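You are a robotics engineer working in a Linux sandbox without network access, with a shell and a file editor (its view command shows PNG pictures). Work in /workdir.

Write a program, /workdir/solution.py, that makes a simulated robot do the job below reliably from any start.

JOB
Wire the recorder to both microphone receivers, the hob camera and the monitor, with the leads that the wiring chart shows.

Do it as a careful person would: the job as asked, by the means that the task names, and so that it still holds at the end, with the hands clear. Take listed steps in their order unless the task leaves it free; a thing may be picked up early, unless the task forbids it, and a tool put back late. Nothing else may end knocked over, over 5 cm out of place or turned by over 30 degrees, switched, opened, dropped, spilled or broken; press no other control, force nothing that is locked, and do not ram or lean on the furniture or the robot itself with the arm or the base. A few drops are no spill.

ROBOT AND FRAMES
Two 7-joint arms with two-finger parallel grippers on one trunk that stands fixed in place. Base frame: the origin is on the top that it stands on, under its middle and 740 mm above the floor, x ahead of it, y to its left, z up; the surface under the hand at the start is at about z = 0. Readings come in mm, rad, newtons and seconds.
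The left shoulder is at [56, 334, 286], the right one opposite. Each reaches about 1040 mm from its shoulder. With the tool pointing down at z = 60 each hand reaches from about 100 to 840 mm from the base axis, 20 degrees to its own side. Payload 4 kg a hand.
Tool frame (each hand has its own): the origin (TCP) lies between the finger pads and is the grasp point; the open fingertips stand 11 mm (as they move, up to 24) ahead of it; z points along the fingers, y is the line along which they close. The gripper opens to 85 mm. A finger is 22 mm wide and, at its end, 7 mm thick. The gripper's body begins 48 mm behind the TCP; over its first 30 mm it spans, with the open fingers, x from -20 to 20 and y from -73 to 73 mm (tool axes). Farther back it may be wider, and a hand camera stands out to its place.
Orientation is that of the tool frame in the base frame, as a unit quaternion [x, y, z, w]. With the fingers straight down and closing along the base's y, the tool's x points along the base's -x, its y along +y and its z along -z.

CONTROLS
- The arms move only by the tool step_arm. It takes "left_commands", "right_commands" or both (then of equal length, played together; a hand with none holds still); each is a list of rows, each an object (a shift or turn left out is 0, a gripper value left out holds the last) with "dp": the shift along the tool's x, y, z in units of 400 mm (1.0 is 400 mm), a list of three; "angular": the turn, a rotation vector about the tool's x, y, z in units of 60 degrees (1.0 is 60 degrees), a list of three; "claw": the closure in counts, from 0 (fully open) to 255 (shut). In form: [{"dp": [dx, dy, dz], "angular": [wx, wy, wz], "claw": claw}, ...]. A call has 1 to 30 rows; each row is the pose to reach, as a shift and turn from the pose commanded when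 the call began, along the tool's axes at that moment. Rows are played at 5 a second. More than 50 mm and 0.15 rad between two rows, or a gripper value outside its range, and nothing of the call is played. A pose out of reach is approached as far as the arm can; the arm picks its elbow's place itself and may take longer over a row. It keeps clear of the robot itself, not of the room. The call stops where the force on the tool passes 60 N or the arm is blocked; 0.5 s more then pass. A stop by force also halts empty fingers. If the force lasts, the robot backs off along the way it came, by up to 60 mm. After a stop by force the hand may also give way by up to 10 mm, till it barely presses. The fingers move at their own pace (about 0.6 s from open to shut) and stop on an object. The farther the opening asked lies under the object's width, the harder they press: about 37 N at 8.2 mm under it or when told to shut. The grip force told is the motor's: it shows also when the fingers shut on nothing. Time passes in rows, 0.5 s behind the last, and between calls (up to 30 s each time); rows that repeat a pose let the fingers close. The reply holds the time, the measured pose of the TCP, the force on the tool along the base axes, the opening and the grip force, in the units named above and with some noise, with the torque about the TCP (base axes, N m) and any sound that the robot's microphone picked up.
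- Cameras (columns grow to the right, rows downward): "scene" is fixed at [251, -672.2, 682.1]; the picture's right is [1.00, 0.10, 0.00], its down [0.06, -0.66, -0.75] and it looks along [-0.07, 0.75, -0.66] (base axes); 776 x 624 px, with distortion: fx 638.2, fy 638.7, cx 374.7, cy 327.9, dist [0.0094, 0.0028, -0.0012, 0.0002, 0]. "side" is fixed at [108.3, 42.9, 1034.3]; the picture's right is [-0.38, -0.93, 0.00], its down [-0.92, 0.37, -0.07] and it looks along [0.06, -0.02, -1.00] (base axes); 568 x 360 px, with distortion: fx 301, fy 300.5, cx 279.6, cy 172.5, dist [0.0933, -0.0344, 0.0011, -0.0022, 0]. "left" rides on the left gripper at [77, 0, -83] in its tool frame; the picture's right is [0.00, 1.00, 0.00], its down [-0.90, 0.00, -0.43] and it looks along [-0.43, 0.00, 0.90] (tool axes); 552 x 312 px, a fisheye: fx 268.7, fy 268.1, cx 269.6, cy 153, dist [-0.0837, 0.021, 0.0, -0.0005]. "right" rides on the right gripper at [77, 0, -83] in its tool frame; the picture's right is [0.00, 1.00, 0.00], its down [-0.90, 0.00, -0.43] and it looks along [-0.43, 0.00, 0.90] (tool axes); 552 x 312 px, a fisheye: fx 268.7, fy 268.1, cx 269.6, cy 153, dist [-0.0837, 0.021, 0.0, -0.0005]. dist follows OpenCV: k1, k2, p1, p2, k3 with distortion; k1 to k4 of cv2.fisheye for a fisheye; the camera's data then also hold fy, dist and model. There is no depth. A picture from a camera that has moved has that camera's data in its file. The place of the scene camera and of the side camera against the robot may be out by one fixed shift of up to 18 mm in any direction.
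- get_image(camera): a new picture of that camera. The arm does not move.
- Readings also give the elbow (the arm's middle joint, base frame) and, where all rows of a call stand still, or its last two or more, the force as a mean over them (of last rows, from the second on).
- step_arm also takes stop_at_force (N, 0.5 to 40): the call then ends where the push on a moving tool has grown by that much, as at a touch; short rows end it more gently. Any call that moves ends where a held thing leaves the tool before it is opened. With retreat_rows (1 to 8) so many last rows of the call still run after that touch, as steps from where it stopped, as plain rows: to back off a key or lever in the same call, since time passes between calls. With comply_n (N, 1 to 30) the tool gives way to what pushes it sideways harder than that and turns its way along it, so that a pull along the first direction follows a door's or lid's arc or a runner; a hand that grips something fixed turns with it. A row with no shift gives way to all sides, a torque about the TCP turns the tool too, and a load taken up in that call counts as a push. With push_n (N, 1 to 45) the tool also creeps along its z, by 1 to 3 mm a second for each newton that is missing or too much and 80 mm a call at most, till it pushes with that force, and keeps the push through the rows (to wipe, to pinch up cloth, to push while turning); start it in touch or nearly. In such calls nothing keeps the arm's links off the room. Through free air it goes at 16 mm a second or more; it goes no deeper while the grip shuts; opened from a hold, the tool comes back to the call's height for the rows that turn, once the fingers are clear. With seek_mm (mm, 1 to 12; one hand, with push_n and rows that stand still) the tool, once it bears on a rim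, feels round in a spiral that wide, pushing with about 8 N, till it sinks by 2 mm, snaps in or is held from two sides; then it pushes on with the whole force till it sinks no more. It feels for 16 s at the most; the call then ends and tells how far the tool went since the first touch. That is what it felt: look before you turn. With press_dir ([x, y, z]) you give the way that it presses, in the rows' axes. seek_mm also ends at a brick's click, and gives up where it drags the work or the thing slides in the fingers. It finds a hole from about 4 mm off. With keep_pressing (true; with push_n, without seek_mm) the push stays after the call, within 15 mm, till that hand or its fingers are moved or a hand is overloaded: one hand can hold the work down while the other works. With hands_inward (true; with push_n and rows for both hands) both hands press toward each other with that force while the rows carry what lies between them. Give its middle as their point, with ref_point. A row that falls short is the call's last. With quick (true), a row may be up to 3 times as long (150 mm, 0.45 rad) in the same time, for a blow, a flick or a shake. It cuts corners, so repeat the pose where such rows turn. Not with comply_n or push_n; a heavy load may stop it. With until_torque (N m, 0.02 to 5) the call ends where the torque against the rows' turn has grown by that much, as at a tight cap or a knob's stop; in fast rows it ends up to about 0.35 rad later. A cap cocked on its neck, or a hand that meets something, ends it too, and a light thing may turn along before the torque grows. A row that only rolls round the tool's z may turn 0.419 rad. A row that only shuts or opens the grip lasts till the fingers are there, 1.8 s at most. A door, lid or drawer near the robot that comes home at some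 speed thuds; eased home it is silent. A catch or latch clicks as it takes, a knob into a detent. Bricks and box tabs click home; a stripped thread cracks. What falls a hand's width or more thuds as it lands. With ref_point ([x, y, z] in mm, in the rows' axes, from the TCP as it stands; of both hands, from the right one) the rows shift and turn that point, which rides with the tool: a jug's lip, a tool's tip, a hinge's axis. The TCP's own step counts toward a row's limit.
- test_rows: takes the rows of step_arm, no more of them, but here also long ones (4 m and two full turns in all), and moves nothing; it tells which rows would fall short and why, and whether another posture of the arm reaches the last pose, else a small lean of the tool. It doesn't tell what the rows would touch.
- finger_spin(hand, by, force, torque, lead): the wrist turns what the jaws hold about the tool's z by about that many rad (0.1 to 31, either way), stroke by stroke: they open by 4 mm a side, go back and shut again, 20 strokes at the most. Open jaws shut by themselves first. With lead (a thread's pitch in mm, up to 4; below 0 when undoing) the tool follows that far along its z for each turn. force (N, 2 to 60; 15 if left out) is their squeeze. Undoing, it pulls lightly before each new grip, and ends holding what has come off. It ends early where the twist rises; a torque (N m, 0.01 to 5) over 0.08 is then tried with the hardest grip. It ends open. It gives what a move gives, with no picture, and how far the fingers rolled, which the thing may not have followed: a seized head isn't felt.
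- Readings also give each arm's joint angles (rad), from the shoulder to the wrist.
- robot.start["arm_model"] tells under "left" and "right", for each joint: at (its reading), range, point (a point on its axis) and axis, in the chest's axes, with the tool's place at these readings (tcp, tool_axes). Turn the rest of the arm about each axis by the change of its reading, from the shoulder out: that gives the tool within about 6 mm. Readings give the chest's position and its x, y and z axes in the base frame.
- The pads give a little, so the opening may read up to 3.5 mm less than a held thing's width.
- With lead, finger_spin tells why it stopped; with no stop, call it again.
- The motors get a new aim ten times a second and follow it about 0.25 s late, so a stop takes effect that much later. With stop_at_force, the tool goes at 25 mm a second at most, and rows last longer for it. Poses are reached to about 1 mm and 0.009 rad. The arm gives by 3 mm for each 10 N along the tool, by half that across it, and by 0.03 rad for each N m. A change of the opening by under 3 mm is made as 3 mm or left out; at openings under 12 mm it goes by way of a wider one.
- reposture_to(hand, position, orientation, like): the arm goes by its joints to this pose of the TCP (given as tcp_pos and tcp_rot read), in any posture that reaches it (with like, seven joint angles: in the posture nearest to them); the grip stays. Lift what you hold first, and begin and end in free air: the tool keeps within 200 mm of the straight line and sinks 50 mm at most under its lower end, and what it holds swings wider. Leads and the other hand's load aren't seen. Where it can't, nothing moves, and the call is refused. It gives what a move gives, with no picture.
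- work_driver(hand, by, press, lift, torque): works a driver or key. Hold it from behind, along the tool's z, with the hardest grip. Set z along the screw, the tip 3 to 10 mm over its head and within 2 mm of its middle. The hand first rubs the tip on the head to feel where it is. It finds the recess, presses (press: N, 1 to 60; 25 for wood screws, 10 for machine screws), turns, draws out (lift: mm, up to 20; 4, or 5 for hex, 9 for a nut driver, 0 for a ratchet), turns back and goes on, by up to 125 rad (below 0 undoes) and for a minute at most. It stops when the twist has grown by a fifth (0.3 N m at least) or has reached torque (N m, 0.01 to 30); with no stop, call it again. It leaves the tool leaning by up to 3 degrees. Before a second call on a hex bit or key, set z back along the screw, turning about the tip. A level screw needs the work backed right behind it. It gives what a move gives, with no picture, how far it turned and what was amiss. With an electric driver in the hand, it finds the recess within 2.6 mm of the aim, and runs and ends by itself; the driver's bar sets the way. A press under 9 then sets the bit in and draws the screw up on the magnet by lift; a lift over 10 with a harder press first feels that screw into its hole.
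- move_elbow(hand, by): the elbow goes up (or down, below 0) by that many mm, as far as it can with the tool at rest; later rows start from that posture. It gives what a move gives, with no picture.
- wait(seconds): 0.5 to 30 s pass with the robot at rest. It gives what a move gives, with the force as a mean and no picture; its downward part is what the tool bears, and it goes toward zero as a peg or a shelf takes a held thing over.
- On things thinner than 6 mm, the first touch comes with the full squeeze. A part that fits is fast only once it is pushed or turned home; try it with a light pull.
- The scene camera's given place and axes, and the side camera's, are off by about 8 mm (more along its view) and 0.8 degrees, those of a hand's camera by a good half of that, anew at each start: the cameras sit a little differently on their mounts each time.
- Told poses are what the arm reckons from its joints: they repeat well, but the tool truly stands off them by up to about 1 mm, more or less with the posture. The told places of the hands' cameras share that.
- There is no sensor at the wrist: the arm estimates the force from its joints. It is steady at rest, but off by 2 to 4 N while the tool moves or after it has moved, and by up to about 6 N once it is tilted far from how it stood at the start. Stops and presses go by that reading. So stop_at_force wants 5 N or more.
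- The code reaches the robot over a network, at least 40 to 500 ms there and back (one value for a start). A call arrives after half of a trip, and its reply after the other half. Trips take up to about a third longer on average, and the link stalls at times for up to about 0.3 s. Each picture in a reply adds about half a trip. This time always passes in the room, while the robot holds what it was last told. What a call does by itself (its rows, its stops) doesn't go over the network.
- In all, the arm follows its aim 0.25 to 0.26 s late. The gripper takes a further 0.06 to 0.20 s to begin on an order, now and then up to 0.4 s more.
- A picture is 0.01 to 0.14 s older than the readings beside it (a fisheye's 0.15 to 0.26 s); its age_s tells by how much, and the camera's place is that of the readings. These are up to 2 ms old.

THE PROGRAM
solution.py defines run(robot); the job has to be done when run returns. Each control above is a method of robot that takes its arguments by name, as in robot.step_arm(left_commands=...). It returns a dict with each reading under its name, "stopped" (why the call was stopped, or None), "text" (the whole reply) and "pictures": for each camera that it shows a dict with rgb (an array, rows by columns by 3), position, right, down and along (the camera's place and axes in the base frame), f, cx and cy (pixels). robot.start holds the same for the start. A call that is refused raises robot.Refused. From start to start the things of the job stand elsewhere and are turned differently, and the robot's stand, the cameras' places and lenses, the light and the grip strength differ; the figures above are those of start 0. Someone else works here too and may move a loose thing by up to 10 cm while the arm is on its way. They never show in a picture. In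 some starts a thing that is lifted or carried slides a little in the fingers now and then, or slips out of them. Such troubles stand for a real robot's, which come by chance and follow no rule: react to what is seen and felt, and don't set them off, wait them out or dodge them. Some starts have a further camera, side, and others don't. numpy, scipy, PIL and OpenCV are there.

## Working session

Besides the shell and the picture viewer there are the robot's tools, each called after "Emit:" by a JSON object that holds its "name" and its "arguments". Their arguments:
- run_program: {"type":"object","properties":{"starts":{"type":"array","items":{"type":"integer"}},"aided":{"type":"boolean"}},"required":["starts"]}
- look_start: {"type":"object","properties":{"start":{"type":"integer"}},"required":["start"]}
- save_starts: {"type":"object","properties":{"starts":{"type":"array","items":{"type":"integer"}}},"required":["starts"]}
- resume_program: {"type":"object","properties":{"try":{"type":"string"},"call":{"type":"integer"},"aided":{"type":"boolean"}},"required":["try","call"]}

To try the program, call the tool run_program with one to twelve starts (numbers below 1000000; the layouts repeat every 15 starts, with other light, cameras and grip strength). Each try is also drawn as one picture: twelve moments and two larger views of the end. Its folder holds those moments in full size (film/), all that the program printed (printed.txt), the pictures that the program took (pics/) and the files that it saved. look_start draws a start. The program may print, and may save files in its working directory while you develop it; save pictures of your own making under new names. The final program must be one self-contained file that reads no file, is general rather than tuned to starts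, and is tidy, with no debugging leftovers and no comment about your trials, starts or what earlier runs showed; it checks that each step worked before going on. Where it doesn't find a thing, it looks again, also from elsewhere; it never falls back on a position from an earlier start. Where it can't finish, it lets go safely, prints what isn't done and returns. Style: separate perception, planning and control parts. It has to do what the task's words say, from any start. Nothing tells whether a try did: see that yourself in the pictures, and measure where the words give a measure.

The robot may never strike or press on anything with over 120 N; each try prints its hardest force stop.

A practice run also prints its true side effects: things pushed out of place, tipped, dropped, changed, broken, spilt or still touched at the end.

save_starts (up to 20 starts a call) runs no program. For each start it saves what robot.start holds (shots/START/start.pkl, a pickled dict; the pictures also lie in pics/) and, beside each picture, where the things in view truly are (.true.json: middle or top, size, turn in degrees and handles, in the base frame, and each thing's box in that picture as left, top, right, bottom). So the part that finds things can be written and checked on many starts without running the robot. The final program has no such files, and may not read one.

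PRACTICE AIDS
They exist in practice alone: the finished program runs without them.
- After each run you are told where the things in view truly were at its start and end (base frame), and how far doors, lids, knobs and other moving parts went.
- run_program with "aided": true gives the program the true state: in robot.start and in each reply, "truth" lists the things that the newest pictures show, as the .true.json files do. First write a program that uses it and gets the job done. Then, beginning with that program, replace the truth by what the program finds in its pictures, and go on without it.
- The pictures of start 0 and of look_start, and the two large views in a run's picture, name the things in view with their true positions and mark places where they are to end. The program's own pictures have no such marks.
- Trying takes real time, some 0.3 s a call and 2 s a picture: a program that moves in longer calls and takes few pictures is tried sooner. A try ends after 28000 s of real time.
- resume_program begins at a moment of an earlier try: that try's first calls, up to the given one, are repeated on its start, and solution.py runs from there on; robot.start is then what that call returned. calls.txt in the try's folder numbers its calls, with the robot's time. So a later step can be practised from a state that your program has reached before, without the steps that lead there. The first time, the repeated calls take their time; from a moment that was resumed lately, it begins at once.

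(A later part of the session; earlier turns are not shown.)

```bash
cd /workdir && cat src/2b_plugs.py
```

```text
# ======================================================================================
# Perception: plugs and cables
# ======================================================================================

CABLE_STEP = 5
LYING = 13              # a cable that is no higher than this counts as lying on the table
CLOSE_LOOK = 270        # from within this distance a picture settles what lies at a place
WORST_FIT = 0.21


@dataclass(eq=False)
class Plug:
    """A plug that lies on the table, with points along its cable from the sleeve on, or that sits in a socket."""
    colour: str
    shape: PlugShape
    pose: np.ndarray
    doubt: float = 0.0
    sure: bool = True       # not so for one that is partly covered, and shows only some marks of a plug
    cable: np.ndarray = None
    socket: str = None

    @property
    def place(self):
        return self.pose[:2, 3]

    @property
    def tail(self):
        return place(self.pose, [[-BODY_HALF - RELIEF, 0, 0]])[0]

    def is_at(self, other):
        """Whether the two are of one colour and overlap, and so must be the same plug."""
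        own, others = (place(plug.pose, [(x, 0, 0) for x in (-10, 0, 10)])[:, :2] for plug in (self, other))
        return self.colour == other.colour and np.linalg.norm(own[:, None] - others, axis=2).min() < 10


def ring(x, half_width, half_height, corners):
    """The corners of a cross-section of a plug: four for a box, more for a round part."""
    angles = (np.arange(corners) + 0.5) * 2 * np.pi / corners
    across = np.column_stack([half_width * np.cos(angles), half_height * np.sin(angles)]) / np.cos(np.pi / corners)
    return np.column_stack([np.full(corners, x), across])


def body_core(shape):
    """The corners of a plug's body with its rounded edges taken off."""
    halves = np.array([shape.width, shape.height]) / 2 - EDGE_RADIUS
    return np.vstack([ring(end * (BODY_HALF - EDGE_RADIUS), *halves, 16 if shape.round else 4) for end in (-1, 1)])


SLEEVE = np.vstack([ring(-BODY_HALF, 4.5, 4.5, 8), ring(-BODY_HALF - RELIEF - 8, 3.5, 3.5, 8)])


def depth_inside(picture, points, pixels):
    """How many pixels inside the outline round the points each of the pixels lies."""
    corners = picture.project(points)
    hull = corners[cv2.convexHull(np.float32(corners), returnPoints=False)[:, 0]]
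    inward = unit((np.roll(hull, -1, axis=0) - hull) @ np.array([[0, 1], [-1, 0]]))
    return (pixels @ inward.T - (hull * inward).sum(axis=1)).min(axis=1)


def pixels_round(picture, shape, pose, margin):
    """The pixels of a plug's body and of a rim round it, margin mm wide, and the pixels per mm there."""
    scale = picture.camera.focus[0] / picture.distance(pose[:3, 3])
    column, row = np.round(picture.project(pose[:3, 3])).astype(int)
    reach = int(scale * (BODY_HALF + 8 + margin)) + 2
    rows, columns = picture.rgb.shape[:2]
    pixels = np.column_stack(grid(np.arange(max(column - reach, 0), min(column + reach, columns)),
                                  np.arange(max(row - reach, 0), min(row + reach, rows))))
    depth = depth_inside(picture, place(pose, body_core(shape)), pixels)
    return pixels[depth > -(margin + EDGE_RADIUS) * scale - 1], scale


def painted(picture, image, plugs, value, margin):
    """A copy of the image with the plugs' bodies painted over."""
    image = image.copy()
    for plug in plugs:
        columns, rows = pixels_round(picture, plug.shape, plug.pose, margin)[0].T
        image[rows, columns] = value
    return image


def fit_body(picture, strength, shape, pose):
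    """Fits a lying plug's body to an image of its colour, in which hidden pixels are NaN.

    Gives the pose and how much of the colour's contrast stays unexplained. Colour outside
    the body counts less than colour that is missing in it, as it may be a cable's.
    """
    core = body_core(shape)
    pixels, scale = pixels_round(picture, shape, pose, 4.5)
    seen = strength[pixels[:, 1], pixels[:, 0]]
    usable = (depth_inside(picture, place(pose, SLEEVE), pixels) < -1) & ~np.isnan(seen)
    if usable.sum() < max(40, 0.35 * len(pixels)):
        return pose, np.inf
    pixels, seen = pixels[usable], np.minimum(seen[usable] / max(np.percentile(seen[usable], 85), 0.5), 1)

    def moved(values):
        return pose @ shift(values[0], values[1]) @ turn("z", values[2] / BODY_HALF)

    def misfit(values):
        depth = depth_inside(picture, place(moved(values), core), pixels) + EDGE_RADIUS * scale
        missing = 0.5 + 0.5 * np.tanh((depth + values[3]) / 1.3) - seen
        return np.r_[np.maximum(missing, 0.7 * missing), 0.02 * values[:3], 2 * (values[3] + 0.1)]

    result = optimize.least_squares(misfit, np.zeros(4), max_nfev=15, ftol=1e-3)
    return moved(result.x), np.sqrt(np.mean(result.fun[:-4] ** 2))


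def sleeve_darkness(picture, pose):
    """How much darker than its surroundings the place is where a plug at the pose has its sleeve."""
    sleeve = place(pose, level_plane(-BODY_HALF - np.arange(4, 9), (-1, 0, 1), 1))
    ground = place(pose, level_plane(np.arange(-20, 21, 5), (-18, 18), -5))
    grey = picture.rgb.max(axis=2)
    return 1 - np.percentile(picture.sample(sleeve, grey), 35) / (np.percentile(picture.sample(ground, grey), 75) + 1)


def tail_evidence(picture, strength, pose):
    """The sleeve's darkness, and how fully a cable of the colour leads on from there."""
    fan = place(pose @ shift(-BODY_HALF - RELIEF) @ turn("z", rad(np.arange(-40, 41, 8))),
                [(-distance, 0, -1) for distance in range(3, 16, 2)])
    return sleeve_darkness(picture, pose), np.nan_to_num(picture.sample(fan, strength), nan=0.3).mean(axis=1).max()


def shows_ends(picture, pose, margin=0):
    """Whether the picture has both places in it where a plug's sleeve could be."""
    return picture.shows(place(pose, [(way * (BODY_HALF + RELIEF + margin), 0, 0) for way in (-1, 1)])).all()


def fit_lying_plug(picture, strength, guess):
    """Refines a guess at a plug and tells its tip from its back; gives None where it is no plug."""
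    if not shows_ends(picture, guess.pose):
        return None
    pose = max((guess.pose, guess.pose @ turn("z", np.pi)), key=lambda way: sum(tail_evidence(picture, strength, way)))
    for _ in range(2):
        pose, unexplained = fit_body(picture, strength, guess.shape, pose)
    darkness, cable = tail_evidence(picture, strength, pose)
    sure = guess.sure and unexplained < WORST_FIT and darkness > 0.15 and darkness + cable > 0.5
    if sure or unexplained < 1.5 * WORST_FIT and cable > 0.2:
        return Plug(guess.colour, guess.shape, pose, unexplained * picture.distance(pose[:3, 3]), sure)
    return None


def footprint_probes(shape):
    """Points inside a plug's footprint and round it, with what its colour counts at each."""
    spread, ends = np.linspace(-1, 1, 5), np.array([-1, 1])
    along, across = spread * (BODY_HALF - 2), spread * (shape.width / 2 - 2)
    inside = np.column_stack(grid(along, across))
    rim = np.vstack([np.column_stack(grid(along, ends * (shape.width / 2 + 2.5))),
                     np.column_stack(grid(ends * (BODY_HALF + 3), across))])
    return np.vstack([inside, rim]), np.r_[np.full(len(inside), 1 / len(inside)), np.full(len(rim), -0.8 / len(rim))]


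def find_along(picture, colour, shape, pose, offsets):
    """Which of the offsets a plug lies ahead of the pose on its own axis, or None where the picture shows none there.

    Seen from behind and above, its colour begins at the black sleeve and ends at the body's front edge.
    """
    strength = np.minimum(tint(picture.rgb, picture.camera.ground, colour) / 0.6, 1)
    top, poses = shape.height / 2, pose @ shift(offsets)

    def share(xs, ys, z):
        return picture.sample(place(poses, level_plane(xs, ys, z).reshape(-1, 3)), strength).mean(axis=1)

    body = share(np.arange(0.5 - BODY_HALF, BODY_HALF), np.array([-0.3, 0, 0.3]) * shape.width, top - 0.5)
    beside = np.arange(0.5, 5)
    front = share(BODY_HALF - beside, (-2, 0, 2), top) - share(BODY_HALF + beside, (-2, 0, 2), top)
    back = share(beside - BODY_HALF, (-1, 0, 1), 4.5) - share(-BODY_HALF - beside, (-1, 0, 1), 4.5)
    best = np.argmax(2 * body + front + back)
    return offsets[best] if body[best] > 0.6 and front[best] + back[best] > 0.4 else None


class Ground:
    """A grid over the table in front of the devices."""
    CELL = 1.5

    def __init__(self, sockets):
        self.sockets = sockets
        places = np.array([socket.pose[:2, 3] for socket in sockets.values()])
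        self.front = places[:, 0].min()
        self.xs = np.arange(-60, self.front + 60, self.CELL)
        self.ys = np.arange(places[:, 1].min() - 230, places[:, 1].max() + 230, self.CELL)
        self.open_cells = self.is_open(self.plane(0))

    def plane(self, height):
        return level_plane(self.xs, self.ys, height)

    def is_open(self, points):
        """Whether the points are on the grid and in no device."""
        x, y = points[..., 0], points[..., 1]
        free = (self.xs[0] <= x) & (x <= self.xs[-1]) & (self.ys[0] <= y) & (y <= self.ys[-1])
        for socket in self.sockets.values():
            behind, beside, _ = np.moveaxis(place(inverse(socket.pose), points), -1, 0)
            free &= (behind < -1.5) | (np.abs(beside) > 44)
        return free


class Look:
    """One picture of the table, with an image of each colour (NaN where that is hidden) and the plugs that it shows."""
    HEADINGS = rad(np.arange(0, 180, 10))

    def __init__(self, picture, ground, shapes, inserted, on_edge=()):
        """on_edge lists the plugs that the fingers have felt to stand on their edge."""
        self.picture = picture
        self.ground = ground
        self.on_edge = on_edge
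        self.searched = ndimage.binary_erosion(self.shows(ground.plane(6)), iterations=8) & ground.open_cells
        tints = {colour: tint(picture.rgb, picture.camera.ground, colour) for colour in shapes}
        strongest = np.max(list(tints.values()), axis=0)
        self.strengths, self.plugs = {}, []
        for colour, own in tints.items():
            mixed = (foreign_tint(picture.rgb, picture.camera.ground, colour) > 0.3) & (own < 0.5)
            covered = ndimage.binary_dilation(strongest > np.maximum(own, 0.4))
            covered |= mixed & ndimage.binary_dilation(covered, iterations=6)
            self.strengths[colour] = painted(picture, np.where(covered, np.nan, own), inserted, np.nan, 1.5)
            self.plugs += self._find_plugs(colour, shapes[colour])

    def shows(self, points):
        return self.picture.shows(points) & (self.picture.distance(points) < 1.7 * self.picture.eye[2])

    def refutes(self, plug):
        """Whether this is a close look that shows the bare table where the plug is said to lie.

        Of a plug that is not sure, it is enough that the look finds none there.
        """
        picture = self.picture
        body = place(plug.pose, level_plane(np.arange(-12, 13, 4), (-3, 0, 3), 0))
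        if picture.distance(plug.pose[:3, 3]) > CLOSE_LOOK or not picture.shows(body).all():
            return False
        if not plug.sure:
            return shows_ends(picture, plug.pose, margin=8) and not any(map(plug.is_at, self.plugs))
        rgb = picture.sample(body)
        lit = rgb.mean(axis=2) > 0.45 * np.median(picture.rgb)
        return np.mean(lit & (np.linalg.norm(chroma(rgb) - picture.camera.ground, axis=2) < 0.2)) > 0.55

    def _guess(self, strength, colour, shape):
        """The place and heading at which the shape's footprint matches the colour best, with its score."""
        fullness = np.nan_to_num(np.minimum(strength / 0.65, 1), nan=0.4)
        half = 0.3 * shape.height if shape.round else shape.height / 2 - 1.5
        footprint = self.ground.open_cells * np.minimum(
            *(self.picture.sample(self.ground.plane(shape.height / 2 + way * half), fullness) for way in (-1, 1)))
        cells = np.argwhere((cv2.blur(footprint, (7, 7)) > 0.46) & self.searched)[:8000]
        if not len(cells):
            return 0, None
        probes, weights = footprint_probes(shape)
        turned = probes @ turn("z", -self.HEADINGS)[:, :2, :2] / self.ground.CELL
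        spots = np.float32(cells[:, None] + turned.reshape(-1, 2))[..., ::-1].copy()
        scores = cv2.remap(footprint, spots, None, cv2.INTER_LINEAR).reshape(len(cells), -1, len(probes)) @ weights
        cell, heading = np.unravel_index(np.argmax(scores), scores.shape)
        x, y = self.ground.xs[cells[cell, 0]], self.ground.ys[cells[cell, 1]]
        pose = shift(x, y, shape.height / 2) @ turn("z", self.HEADINGS[heading])
        return scores.max(), Plug(colour, shape, pose)

    def _hidden_share(self, strength, plug):
        columns, rows = pixels_round(self.picture, plug.shape, plug.pose, -1)[0].T
        return np.isnan(strength[rows, columns]).mean() if len(rows) else 0

    def _find_plugs(self, colour, kind):
        """Guesses at the plugs one by one, and then fits each with the others out of account."""
        strength, guesses = self.strengths[colour], []
        for _ in range(3):
            rest = painted(self.picture, strength, guesses, 0, -0.5)
            score, guess = self._guess(rest, colour, kind)
            if kind is VIDEO:
                edge_score, edge_guess = self._guess(rest, colour, VIDEO_ON_EDGE)
                if edge_score > score + 0.05 or edge_guess and any(map(edge_guess.is_at, self.on_edge)):
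                    score, guess = max(score, edge_score), edge_guess
            hidden = self._hidden_share(strength, guess) if guess else 0
            if score < max(0.55 - hidden, 0.22):
                break
            guess.sure = score > 0.55 - 0.3 * min(hidden, 0.5)
            guesses.append(guess)
        fits = [fit_lying_plug(self.picture, painted(self.picture, strength, set(guesses) - {guess}, np.nan, 0), guess)
                for guess in guesses]
        return [plug for plug in fits if plug]

    def cable_rays(self, strength):
        """The rays through the middle lines of thin stripes in an image of a colour."""
        radius = CABLE_RADIUS * self.picture.camera.focus[0] / self.picture.eye[2]
        stripes = ndimage.gaussian_filter(strength, 0.55 * radius) - ndimage.gaussian_filter(strength, 2 * radius)
        middle = (stripes > 0.12) & (stripes > 0.88 * ndimage.maximum_filter(stripes, 3)) & (strength > 0.25)
        rays = self.picture.rays(np.argwhere(middle)[:, ::-1])
        rays = rays[rays[:, 2] < -0.45]
        return rays[self.picture.shows(self.picture.eye + rays)][:20000]


class Table:
    """What is known of the leads: the plugs in sockets, and the loose plugs and cables seen since the last move."""
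    HEIGHTS = np.arange(2.5, 96, 3)
    UNSEEN = 0.3        # how much it speaks for a cable that a look can't see its place

    def __init__(self, sockets, shapes):
        """shapes tells the kind of plug for each colour."""
        self.sockets = sockets
        self.shapes = shapes
        self.ground = Ground(sockets)
        self.inserted = {}
        self.last_seen = {}     # for each colour, where along the row of devices
        self.on_edge = []       # plugs that the fingers have felt to stand on their edge
        self.looks = []
        self._combine()

    def forget(self, but_last=False):
        """Drops the looks once things have moved."""
        self.looks = self.looks[-1:] if but_last else []
        self._combine()

    def loose(self, colour):
        return [plug for plug in self.plugs if plug.colour == colour]

    def missing(self, colour):
        """Whether a plug of the lead is neither in a socket nor seen on the table."""
        return sum(plug.colour == colour for plug in [*self.inserted.values(), *self.plugs]) < 2

    def unexplored(self, colour):
        """The place where most of the lead's cable lies that no close look has shown, or None."""
        points = self.cables[colour]
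        points = points[points[:, 2] < 2 * LYING]
        for look in self.looks:
            points = points[(look.picture.distance(points) > CLOSE_LOOK) | ~look.picture.shows(points)]
        if len(points) < 20:
            return None
        return points[np.argmax(KDTree(points).query_ball_point(points, 25, return_length=True))]

    def twin(self, plug):
        """The plug at the lead's other end, or None where that is not known."""
        return next((other for other in [*self.inserted.values(), *self.plugs]
                     if other.colour == plug.colour and other is not plug), None)

    def baseline(self, plug):
        """How far apart along the row of devices the looks were that found the plug."""
        return np.ptp([look.picture.eye[1] for look in self.looks if any(map(plug.is_at, look.plugs))])

    def inspect(self, picture, name, colour):
        """Notes the plug that the picture shows in a socket; gives how far it stands out, or None without one."""
        shape = self.sockets[name].shape
        home = self.sockets[name].pose @ shift(-BODY_HALF)
        ahead = find_along(picture, colour, shape, home, np.arange(-shape.tip_length - 4, 6, 0.5))
        self.inserted.pop(name, None)
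        if ahead is None or not -shape.tip_length - 2 < ahead < 5:
            return None
        self.inserted[name] = Plug(colour, shape, home @ shift(min(ahead, 0)), socket=name)
        return -ahead

    def note_width(self, plug, width):
        """Takes in how wide the fingers found a plug to be."""
        self.on_edge = [other for other in self.on_edge if not other.is_at(plug)]
        if plug.shape is VIDEO and abs(width - VIDEO_ON_EDGE.width) < 1.5:
            self.on_edge.append(plug)

    def add(self, picture):
        self.looks.append(Look(picture, self.ground, self.shapes, self.inserted.values(), self.on_edge))
        self._combine()

    def _combine(self):
        """Takes each plug from the look that shows it best, and the cables from all looks together."""
        self.plugs, self.cables = [], {}
        found = [plug for look in self.looks for plug in look.plugs]
        for plug in sorted(found, key=lambda plug: (not plug.sure, plug.doubt)):
            wanted = len(self.loose(plug.colour)) < 2 if plug.sure else self.missing(plug.colour)
            if wanted and not any(map(plug.is_at, self.plugs)) and not any(look.refutes(plug) for look in self.looks):
                self.plugs.append(plug)
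        for colour in self.shapes:
            images = {look: painted(look.picture, look.strengths[colour], self.loose(colour), np.nan, 2)
                      for look in self.looks}
            self.cables[colour] = np.vstack([np.empty((0, 3))] + [self._locate_cable(look, images) for look in images])
        for plug in self.plugs:
            plug.cable = self._trace(plug)
            if not plug.sure:
                reverse = replace(plug, pose=plug.pose @ turn("z", np.pi))
                if len(cable := self._trace(reverse)) > len(plug.cable) + 6:
                    plug.pose, plug.cable = reverse.pose, cable
            self.last_seen[plug.colour] = np.mean([other.place[1] for other in self.loose(plug.colour)])

    def _locate_cable(self, look, images):
        """Puts the cable of one look at the heights where the other looks show it too; in doubt, on the table."""
        eye, rays = look.picture.eye, look.cable_rays(np.nan_to_num(images[look]))
        points = eye + rays[:, None] * ((self.HEIGHTS - eye[2]) / rays[:, 2:])[..., None]
        others = [other for other in self.looks if np.linalg.norm(other.picture.eye - eye) > 50]
        support = np.zeros(points.shape[:2])
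        for other in others if len(rays) else []:
            seen = np.where(other.picture.shows(points), other.picture.sample(points, images[other]), np.nan)
            support += np.nan_to_num(np.minimum(seen, 0.7), nan=self.UNSEEN) / len(others)
        prior = 0.15 * (self.HEIGHTS == self.HEIGHTS[0]) - 0.0012 * self.HEIGHTS
        points = points[np.arange(len(rays)), np.argmax(support + prior, axis=1)]
        return points[self.ground.is_open(points)]

    def _trace(self, plug):
        """Follows a plug's cable over the table, across short gaps, for as long as it is seen to lie there."""
        cable = self.cables[plug.colour]
        lying = KDTree(cable[cable[:, 2] < LYING, :2])
        points, heading, unseen = [plug.tail[:2]], heading_of(plug.pose) + np.pi, 0
        bends = rad(np.arange(-36, 37, 4))
        while len(points) * CABLE_STEP < 300 and unseen < 3:
            ways = np.column_stack([np.cos(heading + bends), np.sin(heading + bends)])
            probes = points[-1] + ways[:, None] * np.arange(3, 13, 1.5)[:, None]
            off = np.minimum(lying.query(probes)[0], 5).mean(axis=1)
            best = np.argmin(off + 0.8 * np.abs(bends))
            unseen = unseen + 1 if off[best] > 3.5 else 0
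            heading += bends[best]
            points.append(points[-1] + CABLE_STEP * ways[best])
        return np.array(points[:len(points) - unseen])

    def cable_points(self, without=None):
        """Points of all cables, leaving out the traced one of a loose plug."""
        cables = dict(self.cables)
        if without is not None and without.cable is not None:
            own = cables[without.colour]
            traced = KDTree(np.vstack([without.place, (without.place + without.cable[0]) / 2, without.cable]))
            cables[without.colour] = own[(traced.query(own[:, :2])[0] > 6.5) | (own[:, 2] > LYING + 6)]
        return np.vstack(list(cables.values()))
```

```bash
cd /workdir && cat src/3b_views.py; sed -n 1,330p src/3c_moves.py
```

```text
def looking_at(target, heading, tilt, distance):
    """Tool poses that show the target in the part of the picture that the fingers never hide."""
    ahead = (CAMERA_ON_TOOL @ turn("x", rad(10)) @ shift(z=distance))[..., :3, 3]
    return shift(*target) @ pointing_down(heading, tilt) @ shift(*np.moveaxis(-ahead, -1, 0))


def views(target, heading=0, tilt=25, distance=250):
    """Tool poses for a look at the target, near the one asked for (in degrees), with their costs."""
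    more_heading, more_tilt, further = grid((0, -15, 15, -30, 30), (0, -10, 10, -20), (1, 1.2, 1.45, 1.7))
    poses = looking_at(target, rad(heading + more_heading), rad(tilt + more_tilt), distance * further)
    return poses, np.abs(more_heading) / 12 + np.abs(more_tilt) / 8 + 8 * (further - 1)


# ======================================================================================
# Planning: how to take a plug and where to bring it
# ======================================================================================

CARRY_HEIGHT = 68       # of a plug's axis, over the plugs that are already seated
STAND_OFF = 14          # of a plug's tip from its socket
TOW_LIFT = 17
FINGER_CLEARANCE = 0.7  # over the table
CRAMPED = 75            # a plug that is nearer to the devices than this is hard to take
HOVER, ABOVE, GRASP = 0, 2, 3   # places in a move's path


@dataclass
class Move:
    """One grasp and what follows it. The path ends in a socket, or where the thing is laid down again."""
    cost: float
    side: str
    posture: np.ndarray     # at the start of the path
    path: np.ndarray        # tool poses
    opening: float          # of the fingers before the grasp
    width: float            # of what they shut on
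    leeway: tuple           # how much less or more they may hold
    release: float          # their opening afterwards
    plug: Plug
    held: np.ndarray        # the tool's pose in the frame of the plug, where it holds that by its body
    socket: str

    @property
    def spot(self):
        return place(self.path[GRASP], [[0, 0, FINGERTIP]])[0, :2]


class Options(dict):
    """Named arrays with one entry for each option; one of them is its cost."""

    def __getattr__(self, name):
        return self[name]

    def __len__(self):
        return len(self["cost"])

    def pick(self, which):
        return Options({name: values[which] for name, values in self.items()})

    def cheapest(self, count, limit=np.inf):
        order = np.argsort(self.cost, kind="stable")[:count]
        return self.pick(order[self.cost[order] < limit])

    def times(self, **ranges):
        """Every option with every combination of the further values."""
        index, *values = grid(np.arange(len(self)), *ranges.values())
        return Options(self.pick(index), **dict(zip(ranges, values)))


def combinations(**ranges):
    return Options(cost=np.zeros(1)).times(**ranges)


def hold(height, lean, backward=0):
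    """The tool pose that reaches down to the table round a thing at the origin, which lies that high over it.

    The fingers lean toward the thing's x axis; the camera is behind them or, with backward, before them.
    """
    depth, tilt = height - FINGER_CLEARANCE, lean * (1 - 2 * backward)
    slope = np.maximum(np.tan(np.abs(tilt)), 1e-6)
    pad_middle = np.sign(tilt) * (np.minimum(depth / slope, 2 * FINGER_HALF) - depth * slope) / 2
    lowest_corner = shift(-np.sign(tilt) * FINGER_HALF, 0, -FINGERTIP)
    return turn("z", np.pi * backward) @ shift(-pad_middle, 0, -depth) @ pointing_down(0, tilt) @ lowest_corner


def plug_blocks(shape, pose):
    z = pose[2, 3]
    return [block_at(pose, -BODY_HALF, BODY_HALF, shape.width / 2, z + shape.height / 2, bottom=z - shape.height / 2),
            block_at(pose, BODY_HALF, BODY_HALF + shape.tip_length, shape.tip_width / 2, z + 3, bottom=z - 3),
            block_at(pose, -BODY_HALF - RELIEF, -BODY_HALF, 4, z + 4, bottom=z - 4)]


def plug_balls(shape, poses):
    """Middles and radii of balls along plugs at the poses, from the sleeve to the tip."""
    tips = BODY_HALF + np.array([0.35, 0.7, 1]) * (shape.tip_length - shape.tip_width / 2)
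    return (place(poses, [(x, 0, 0) for x in (-24, -8, 8, *tips)]),
            np.array([5, *[shape.width / 2] * 2, *[shape.tip_width / 2] * 3]))


def level_gap(points, centres, radii, most=30.0):
    """How far a set of balls (..., n, 3) keeps from the points, as seen from above."""
    distances = KDTree(points[:, :2]).query(centres[..., :2], k=[3], distance_upper_bound=most + np.max(radii))[0]
    return np.minimum(distances[..., 0] - radii, most).min(axis=-1, initial=most)


def finger_gap(points, grasps, between):
    """How far a cable's points keep from the open fingers and, if asked, from the room between them."""
    spots = place(grasps.grasp, [[0, 0, FINGERTIP]])[:, 0]
    points = points[KDTree(spots[:, :2]).query(points[:, :2])[0] < 60]
    x, y, z = np.moveaxis(place(inverse(grasps.grasp), np.vstack([points, np.full((4, 3), 1e4)])), -1, 0)
    outward = np.abs(y) - grasps.opening[:, None] / 2
    off = np.maximum.reduce([np.abs(x) - FINGER_HALF, z - FINGERTIP, outward - 7 - 0.3 * np.maximum(10 - z, 0)])
    return np.partition(off if between else np.maximum(off, -outward), 3)[:, 3] - CABLE_RADIUS


def straightened(home, jammed, socket):
    """The tool's pose at home for a plug that jammed as it had turned in the fingers.

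    A jack's pin was in the hole at the jammed pose, which tells where it points from its body's middle.
    A video plug is taken to point down, as it does when its tail lay on a cable.
    """
    seat, reach = socket.pose @ shift(-BODY_HALF), BODY_HALF + socket.shape.tip_length
    if not socket.shape.round:
        return seat @ shift(reach) @ turn("y", -rad(6)) @ shift(-reach) @ inverse(seat) @ home
    body = jammed @ inverse(home) @ seat
    depth = place(inverse(socket.pose) @ body, [[reach, 0, 0]])[0, 0]
    x, y, z = place(inverse(body) @ socket.pose, [[depth, 0, 0]])[0]
    return seat @ shift(0, -y, 0) @ turn("y", np.clip(np.arctan2(z, x), -0.15, 0.15)) @ inverse(seat) @ home


def shortfall(gaps, least, wanted, weight):
    """The cost of passing closer than wanted; under the least gap it can't be done."""
    return np.where(gaps < least, np.inf, weight * np.clip((wanted - gaps) / (wanted - least), 0, 1))


def tilt_cost(lean):
    """Leaning back a little holds a plug best and keeps the hand off the devices."""
    return np.interp(np.degrees(lean), (-40, -10, 0, 10, 15, 20, 30, 40), (2.0, 0.7, 0.3, 0, 0.05, 0.2, 0.8, 1.6))


class Grasper:
    """Lists the ways to take one plug, by its body or by its cable, with what is in the hand's way as costs.

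    A grasp's own awkwardness is part of its cost. Its anchor is the pose of the thing once it is held.
    """

    def __init__(self, plug, table, solid, failed, near):
        self.plug = plug
        self.solid = solid
        self.failed = failed
        self.near = near
        self.loose = [part for other in table.plugs for part in plug_blocks(other.shape, other.pose)]
        self.cables = table.cable_points()
        self.foreign = table.cable_points(without=plug)
        self.guesswork = 0 if plug.sure else 6

    def across(self):
        """Grasps across the plug's body. One that is askew turns the plug as the fingers shut, or holds it so."""
        plug, shape = self.plug, self.plug.shape
        grasps = combinations(
            askew=rad(np.arange(-45, 46, 15)), lean=rad([-40, -30, -20, -10, 0, 5, 10, 15, 20, 30, 40]),
            backward=(0, 1), along=(-4, -9, 2, 9, 31) if shape.round else (-4, -9, 2, 9), play=(13, 8))
        askew, lean, along = grasps.askew, grasps.lean, grasps.along
        depth = 10 if shape is VIDEO_ON_EDGE else shape.height
        grasps["held"] = shift(along, 0, (shape.height - depth) / 2) @ hold(depth / 2, lean, grasps.backward)
        grasps["anchor"] = plug.pose @ shift(along) @ turn("z", askew) @ shift(-along)
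        grasps["grasp"] = grasps.anchor @ grasps.held
        grasps["width"] = np.where(along > BODY_HALF, shape.tip_width, shape.width)
        grasps["opening"] = (grasps.width + grasps.play + 2 * FINGER_HALF * np.abs(np.sin(askew))) / np.cos(askew)
        grasps["under"] = np.full(len(grasps), 2.5)
        grasps["over"] = np.where(askew == 0, 1.8, grasps.opening - grasps.width - 2)
        grasps["awkward"] = (tilt_cost(lean) + 0.8 * grasps.backward + np.minimum(0.1 * np.abs(along + 4), 1.6)
                             + np.interp(np.abs(askew), rad([0, 15, 45]), (0, 0.9, 3.2)) + 0.08 * (13 - grasps.play)
                             + self.guesswork)
        jammed = (askew != 0) & (gap(self.solid, *plug_balls(shape, grasps.anchor)) < 3)
        weak = (shape is VIDEO_ON_EDGE) & (np.abs(lean) > rad(25))
        grasps = self._rate(grasps.pick((grasps.opening < 64) & ~jammed & ~weak)).cheapest(None)
        kinds = np.column_stack([grasps.askew, grasps.lean, grasps.backward, grasps.along < 5])
        return grasps.pick(np.unique(kinds, axis=0, return_index=True)[1])

    def end_to_end(self):
        """Grasps of a video plug between its tip and a rear corner; they need no room at its side."""
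        plug, slant = self.plug, rad(8)
        grasps = combinations(side=(-1, 1), lean=rad([0, 6, 12]), backward=(0, 1), width=(44.5,), opening=(55,),
                              under=(25,), over=(8,))
        corner = shift(-BODY_HALF, 5.8 * grasps.side) @ turn("z", -grasps.side * (slant + np.pi / 2))
        pad = hold(plug.shape.height / 2, grasps.lean, grasps.backward)
        edge = place(pad, [(way * FINGER_HALF, 0, FINGERTIP) for way in (-1, 1)])[..., 0].max(axis=1)
        grasps["held"] = corner @ shift(-edge, grasps.side * (grasps.width / 2 - 0.7)) @ pad
        grasps["anchor"] = np.tile(plug.pose, (len(grasps), 1, 1))
        grasps["grasp"] = grasps.anchor @ grasps.held
        grasps["awkward"] = 3 + 0.3 * grasps.backward + 3 * grasps.lean + self.guesswork
        return self._rate(grasps)

    def by_cable(self):
        cable = self.plug.cable
        grasps = combinations(index=np.arange(2, len(cable) - 2, 3), askew=rad([-45, -25, 0, 25, 45]),
                              lean=rad([-33, -22, -10, 0, 10, 22, 33]), backward=(0, 1),
                              width=(2 * CABLE_RADIUS,), under=(2.5,), over=(0.6,))
        index, askew = grasps.index, grasps.askew
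        forward = cable[index - 2] - cable[index + 2]
        heading = np.arctan2(forward[:, 1], forward[:, 0])
        grasps["anchor"] = shift(*cable[index].T, CABLE_RADIUS) @ turn("z", heading + askew)
        grasps["grasp"] = grasps.anchor @ hold(CABLE_RADIUS, grasps.lean, grasps.backward)
        grasps["opening"] = (20 + 14 * np.abs(np.sin(askew))) / np.cos(askew)
        grasps["awkward"] = (0.8 + 1.2 * askew ** 2 + 5 * grasps.lean ** 2 + 0.2 * grasps.backward
                             + index * CABLE_STEP / 120)
        return self._rate(grasps)

    def _rate(self, grasps):
        """Adds to the grasps' costs what is in the hand's way, and drops those that can't be done."""
        if self.near is not None:
            grasps = grasps.pick(np.linalg.norm(grasps.anchor[:, :2, 3] - self.near, axis=1) < 45)
        balls = hand_balls(grasps.grasp, grasps.opening)
        grasps["cost"] = (grasps.awkward + shortfall(gap(self.solid, balls, HAND_RADII), 3, 12, 1.5)
                          + shortfall((balls[..., 2] - HAND_RADII)[:, BULK].min(axis=1), 8, 15, 0.5)
                          + shortfall(gap(self.loose, balls[:, TIPS], HAND_RADII[TIPS]), 1, 5, 1.2))
        grasps = grasps.pick(np.isfinite(grasps.cost))
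        if len(grasps) and not self.plug.socket:
            cable_gap = np.minimum(finger_gap(self.cables, grasps, False) + 1, finger_gap(self.foreign, grasps, True))
            grasps["cost"] = grasps.cost + np.interp(cable_gap, (-4, -1, 1, 4), (8, 2.5, 0.7, 0))
        for failed in self.failed:
            step = inverse(failed) @ grasps.grasp
            same_place, same_turn = np.linalg.norm(step[:, :3, 3], axis=1) < 15, np.trace(step, axis1=1, axis2=2) > 3.9
            grasps["cost"] = grasps.cost + same_place * (1 + 1.2 * same_turn)
        return grasps


class MovePlanner:
    """Chooses the next move for a lead.

    A plug goes straight into a socket where that can be done. Otherwise it is first brought
    to a better place, by its body or, where the fingers have no room there, by its cable.
    One that stands on its edge is laid flat, and one that is only part way in is put in anew.
    """
    DETOUR = 4.0        # the cost of bringing a plug to a better place first

    def __init__(self, room, table, sockets):
        self.room = room
        self.table = table
        self.sockets = sockets
        self.failed = []            # grasps that did not work
        self.dead_ends = {colour: [] for colour in table.shapes}    # poses that its plugs had to be moved from
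        self.crossed = {}           # for a lead whose ends were laid crosswise: the way from the lower plug
                                    # to the upper one, and whether that was the left one before

    def best_move(self, plugs, names, starts, near=None, make_way=()):
        """The cheapest move for one of the plugs and one of the named sockets, or None.

        starts gives each arm's posture and what its use costs. With near, the arm already
        hovers over that spot: the move begins at its posture, and with a grasp close by.
        With make_way, the plug is to be taken away from before those sockets, but its lead is not to be finished.
        """
        self.solid = self.room.fixed() + [part for plug in self.table.inserted.values() if plug not in plugs
                                          for part in plug_blocks(plug.shape, plug.pose)]
        self.lanes = [block_at(self.sockets[name].pose, -150, 0, 45, 50) for name in make_way]
        self.starts, self.near, self.best = starts, near, None
        graspers = [Grasper(plug, self.table, self.solid, self.failed, near) for plug in plugs]
        across = {grasper.plug: grasper.across() for grasper in graspers}
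        for plug, grasps in across.items():
            if plug.socket:
                self._consider(plug, self._out_and_in(plug, grasps), plug.socket)
            elif plug.shape is not VIDEO_ON_EDGE and (not make_way or len(names) == 2):
                for name in names:
                    self._consider(plug, self._into_socket(plug, grasps, name, names), name)
        for grasper in [grasper for grasper in graspers if not grasper.plug.socket]:
            plug = grasper.plug
            for grasps in [across[plug], grasper.end_to_end()] if plug.shape is VIDEO else [across[plug]]:
                if len(grasps) and self._limit(plug) > self.DETOUR:
                    self._consider(plug, self._to_better_place(plug, grasps, names))
            if self._limit(plug) > self.DETOUR + 1 and len(pinches := grasper.by_cable()):
                self._consider(plug, self._tows(plug, pinches, names))
        return self.best

    def way_back(self, move, pose):
        """Tool poses that take what the hand holds back along its way, the last one down on the table.

        A plug is laid on the best place near that way; a cable is let down where it is.
        """
        way = move.path[GRASP + 1:-1]
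        way = way[np.argmin(np.linalg.norm(way[:, :3, 3] - pose[:3, 3], axis=1))::-1]
        if move.held is None:
            return [pose, shift(z=move.path[GRASP][2, 3] - pose[2, 3]) @ pose]
        index, back = grid(np.arange(len(way)), (15, 40, 65))
        over = shift(-back) @ way[index]
        down = shift(z=move.plug.shape.height / 2 - (over @ inverse(move.held))[:, 2, 3]) @ over
        steps = np.stack([over, (over + down) / 2, down], axis=1)
        clearance = gap(self.solid, hand_balls(steps, move.opening), HAND_RADII).min(axis=1)
        costs = (np.minimum(self._readiness(move.plug, down @ inverse(move.held), list(self.sockets)), 20)
                 + 0.1 * index + back / 100 + shortfall(clearance, 3, 12, 2)
                 + np.where(self.room.arms[move.side].in_reach(steps).all(axis=1), 0, np.inf))
        best = np.argmin(costs)
        if not np.isfinite(costs[best]):
            return [*way, move.path[GRASP]]
        return [*way[:index[best] + 1], over[best], down[best]]

    def note_failure(self, move):
        self.failed.append(move.path[GRASP])
        if move.held is not None and not move.socket:
            self.dead_ends[move.plug.colour].append(move.path[-1] @ inverse(move.held))

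    def note_shift(self, move, pose):
        """Remembers that the plug was brought elsewhere on the table, by a hand that is now at the pose."""
        plug, twin = move.plug, self._loose_twin(move.plug)
        self.dead_ends[plug.colour].append(plug.pose)
        moved = shift(*(pose - move.path[GRASP])[:2, 3]) @ plug.pose
        if twin and (self._is_upper(plug) or self._crosses(plug, moved)):
            self.crossed[plug.colour] = moved[:2, 3] - twin.place, self._is_left(plug)

    # ---- a lead's two plugs

    def _loose_twin(self, plug):
        twin = self.table.twin(plug)
        return None if twin is None or twin.socket or plug.socket else twin

    def _crosses(self, plug, poses):
        """Whether the plug would lie on or beyond its twin's axis at the poses."""
        twin = self._loose_twin(plug)
        beside = twin.pose[:2, 1] * np.sign((plug.place - twin.place) @ twin.pose[:2, 1])
        return (poses[..., :2, 3] - twin.place) @ beside < 15

    def _is_upper(self, plug):
        if plug.colour not in self.crossed:
            return False
        return (plug.place - self._loose_twin(plug).place) @ self.crossed[plug.colour][0] > 0

    def _is_left(self, plug):
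        """Whether this is the left one of the two plugs, or was so before they were crossed."""
        if plug.colour in self.crossed:
            return self._is_upper(plug) == self.crossed[plug.colour][1]
        twin = self._loose_twin(plug)
        return (plug.place - twin.place) @ (plug.pose[:2, 1] + twin.pose[:2, 1]) > 0

    def _out_of_turn(self, plug):
        """Of crossed ends the upper is to go first, or it would be lifted along. Otherwise the plug nearer
        the devices is, or the other's cable would come to hang over it."""
        twin = self._loose_twin(plug)
        if twin and plug.colour in self.crossed:
            return 0 if self._is_upper(plug) else 10
        if twin is None or twin.place[0] < plug.place[0] + 10:
            return 0
        return np.interp(self.table.ground.front - twin.place[0], (CRAMPED - 15, CRAMPED + 45), (9, 2))
```

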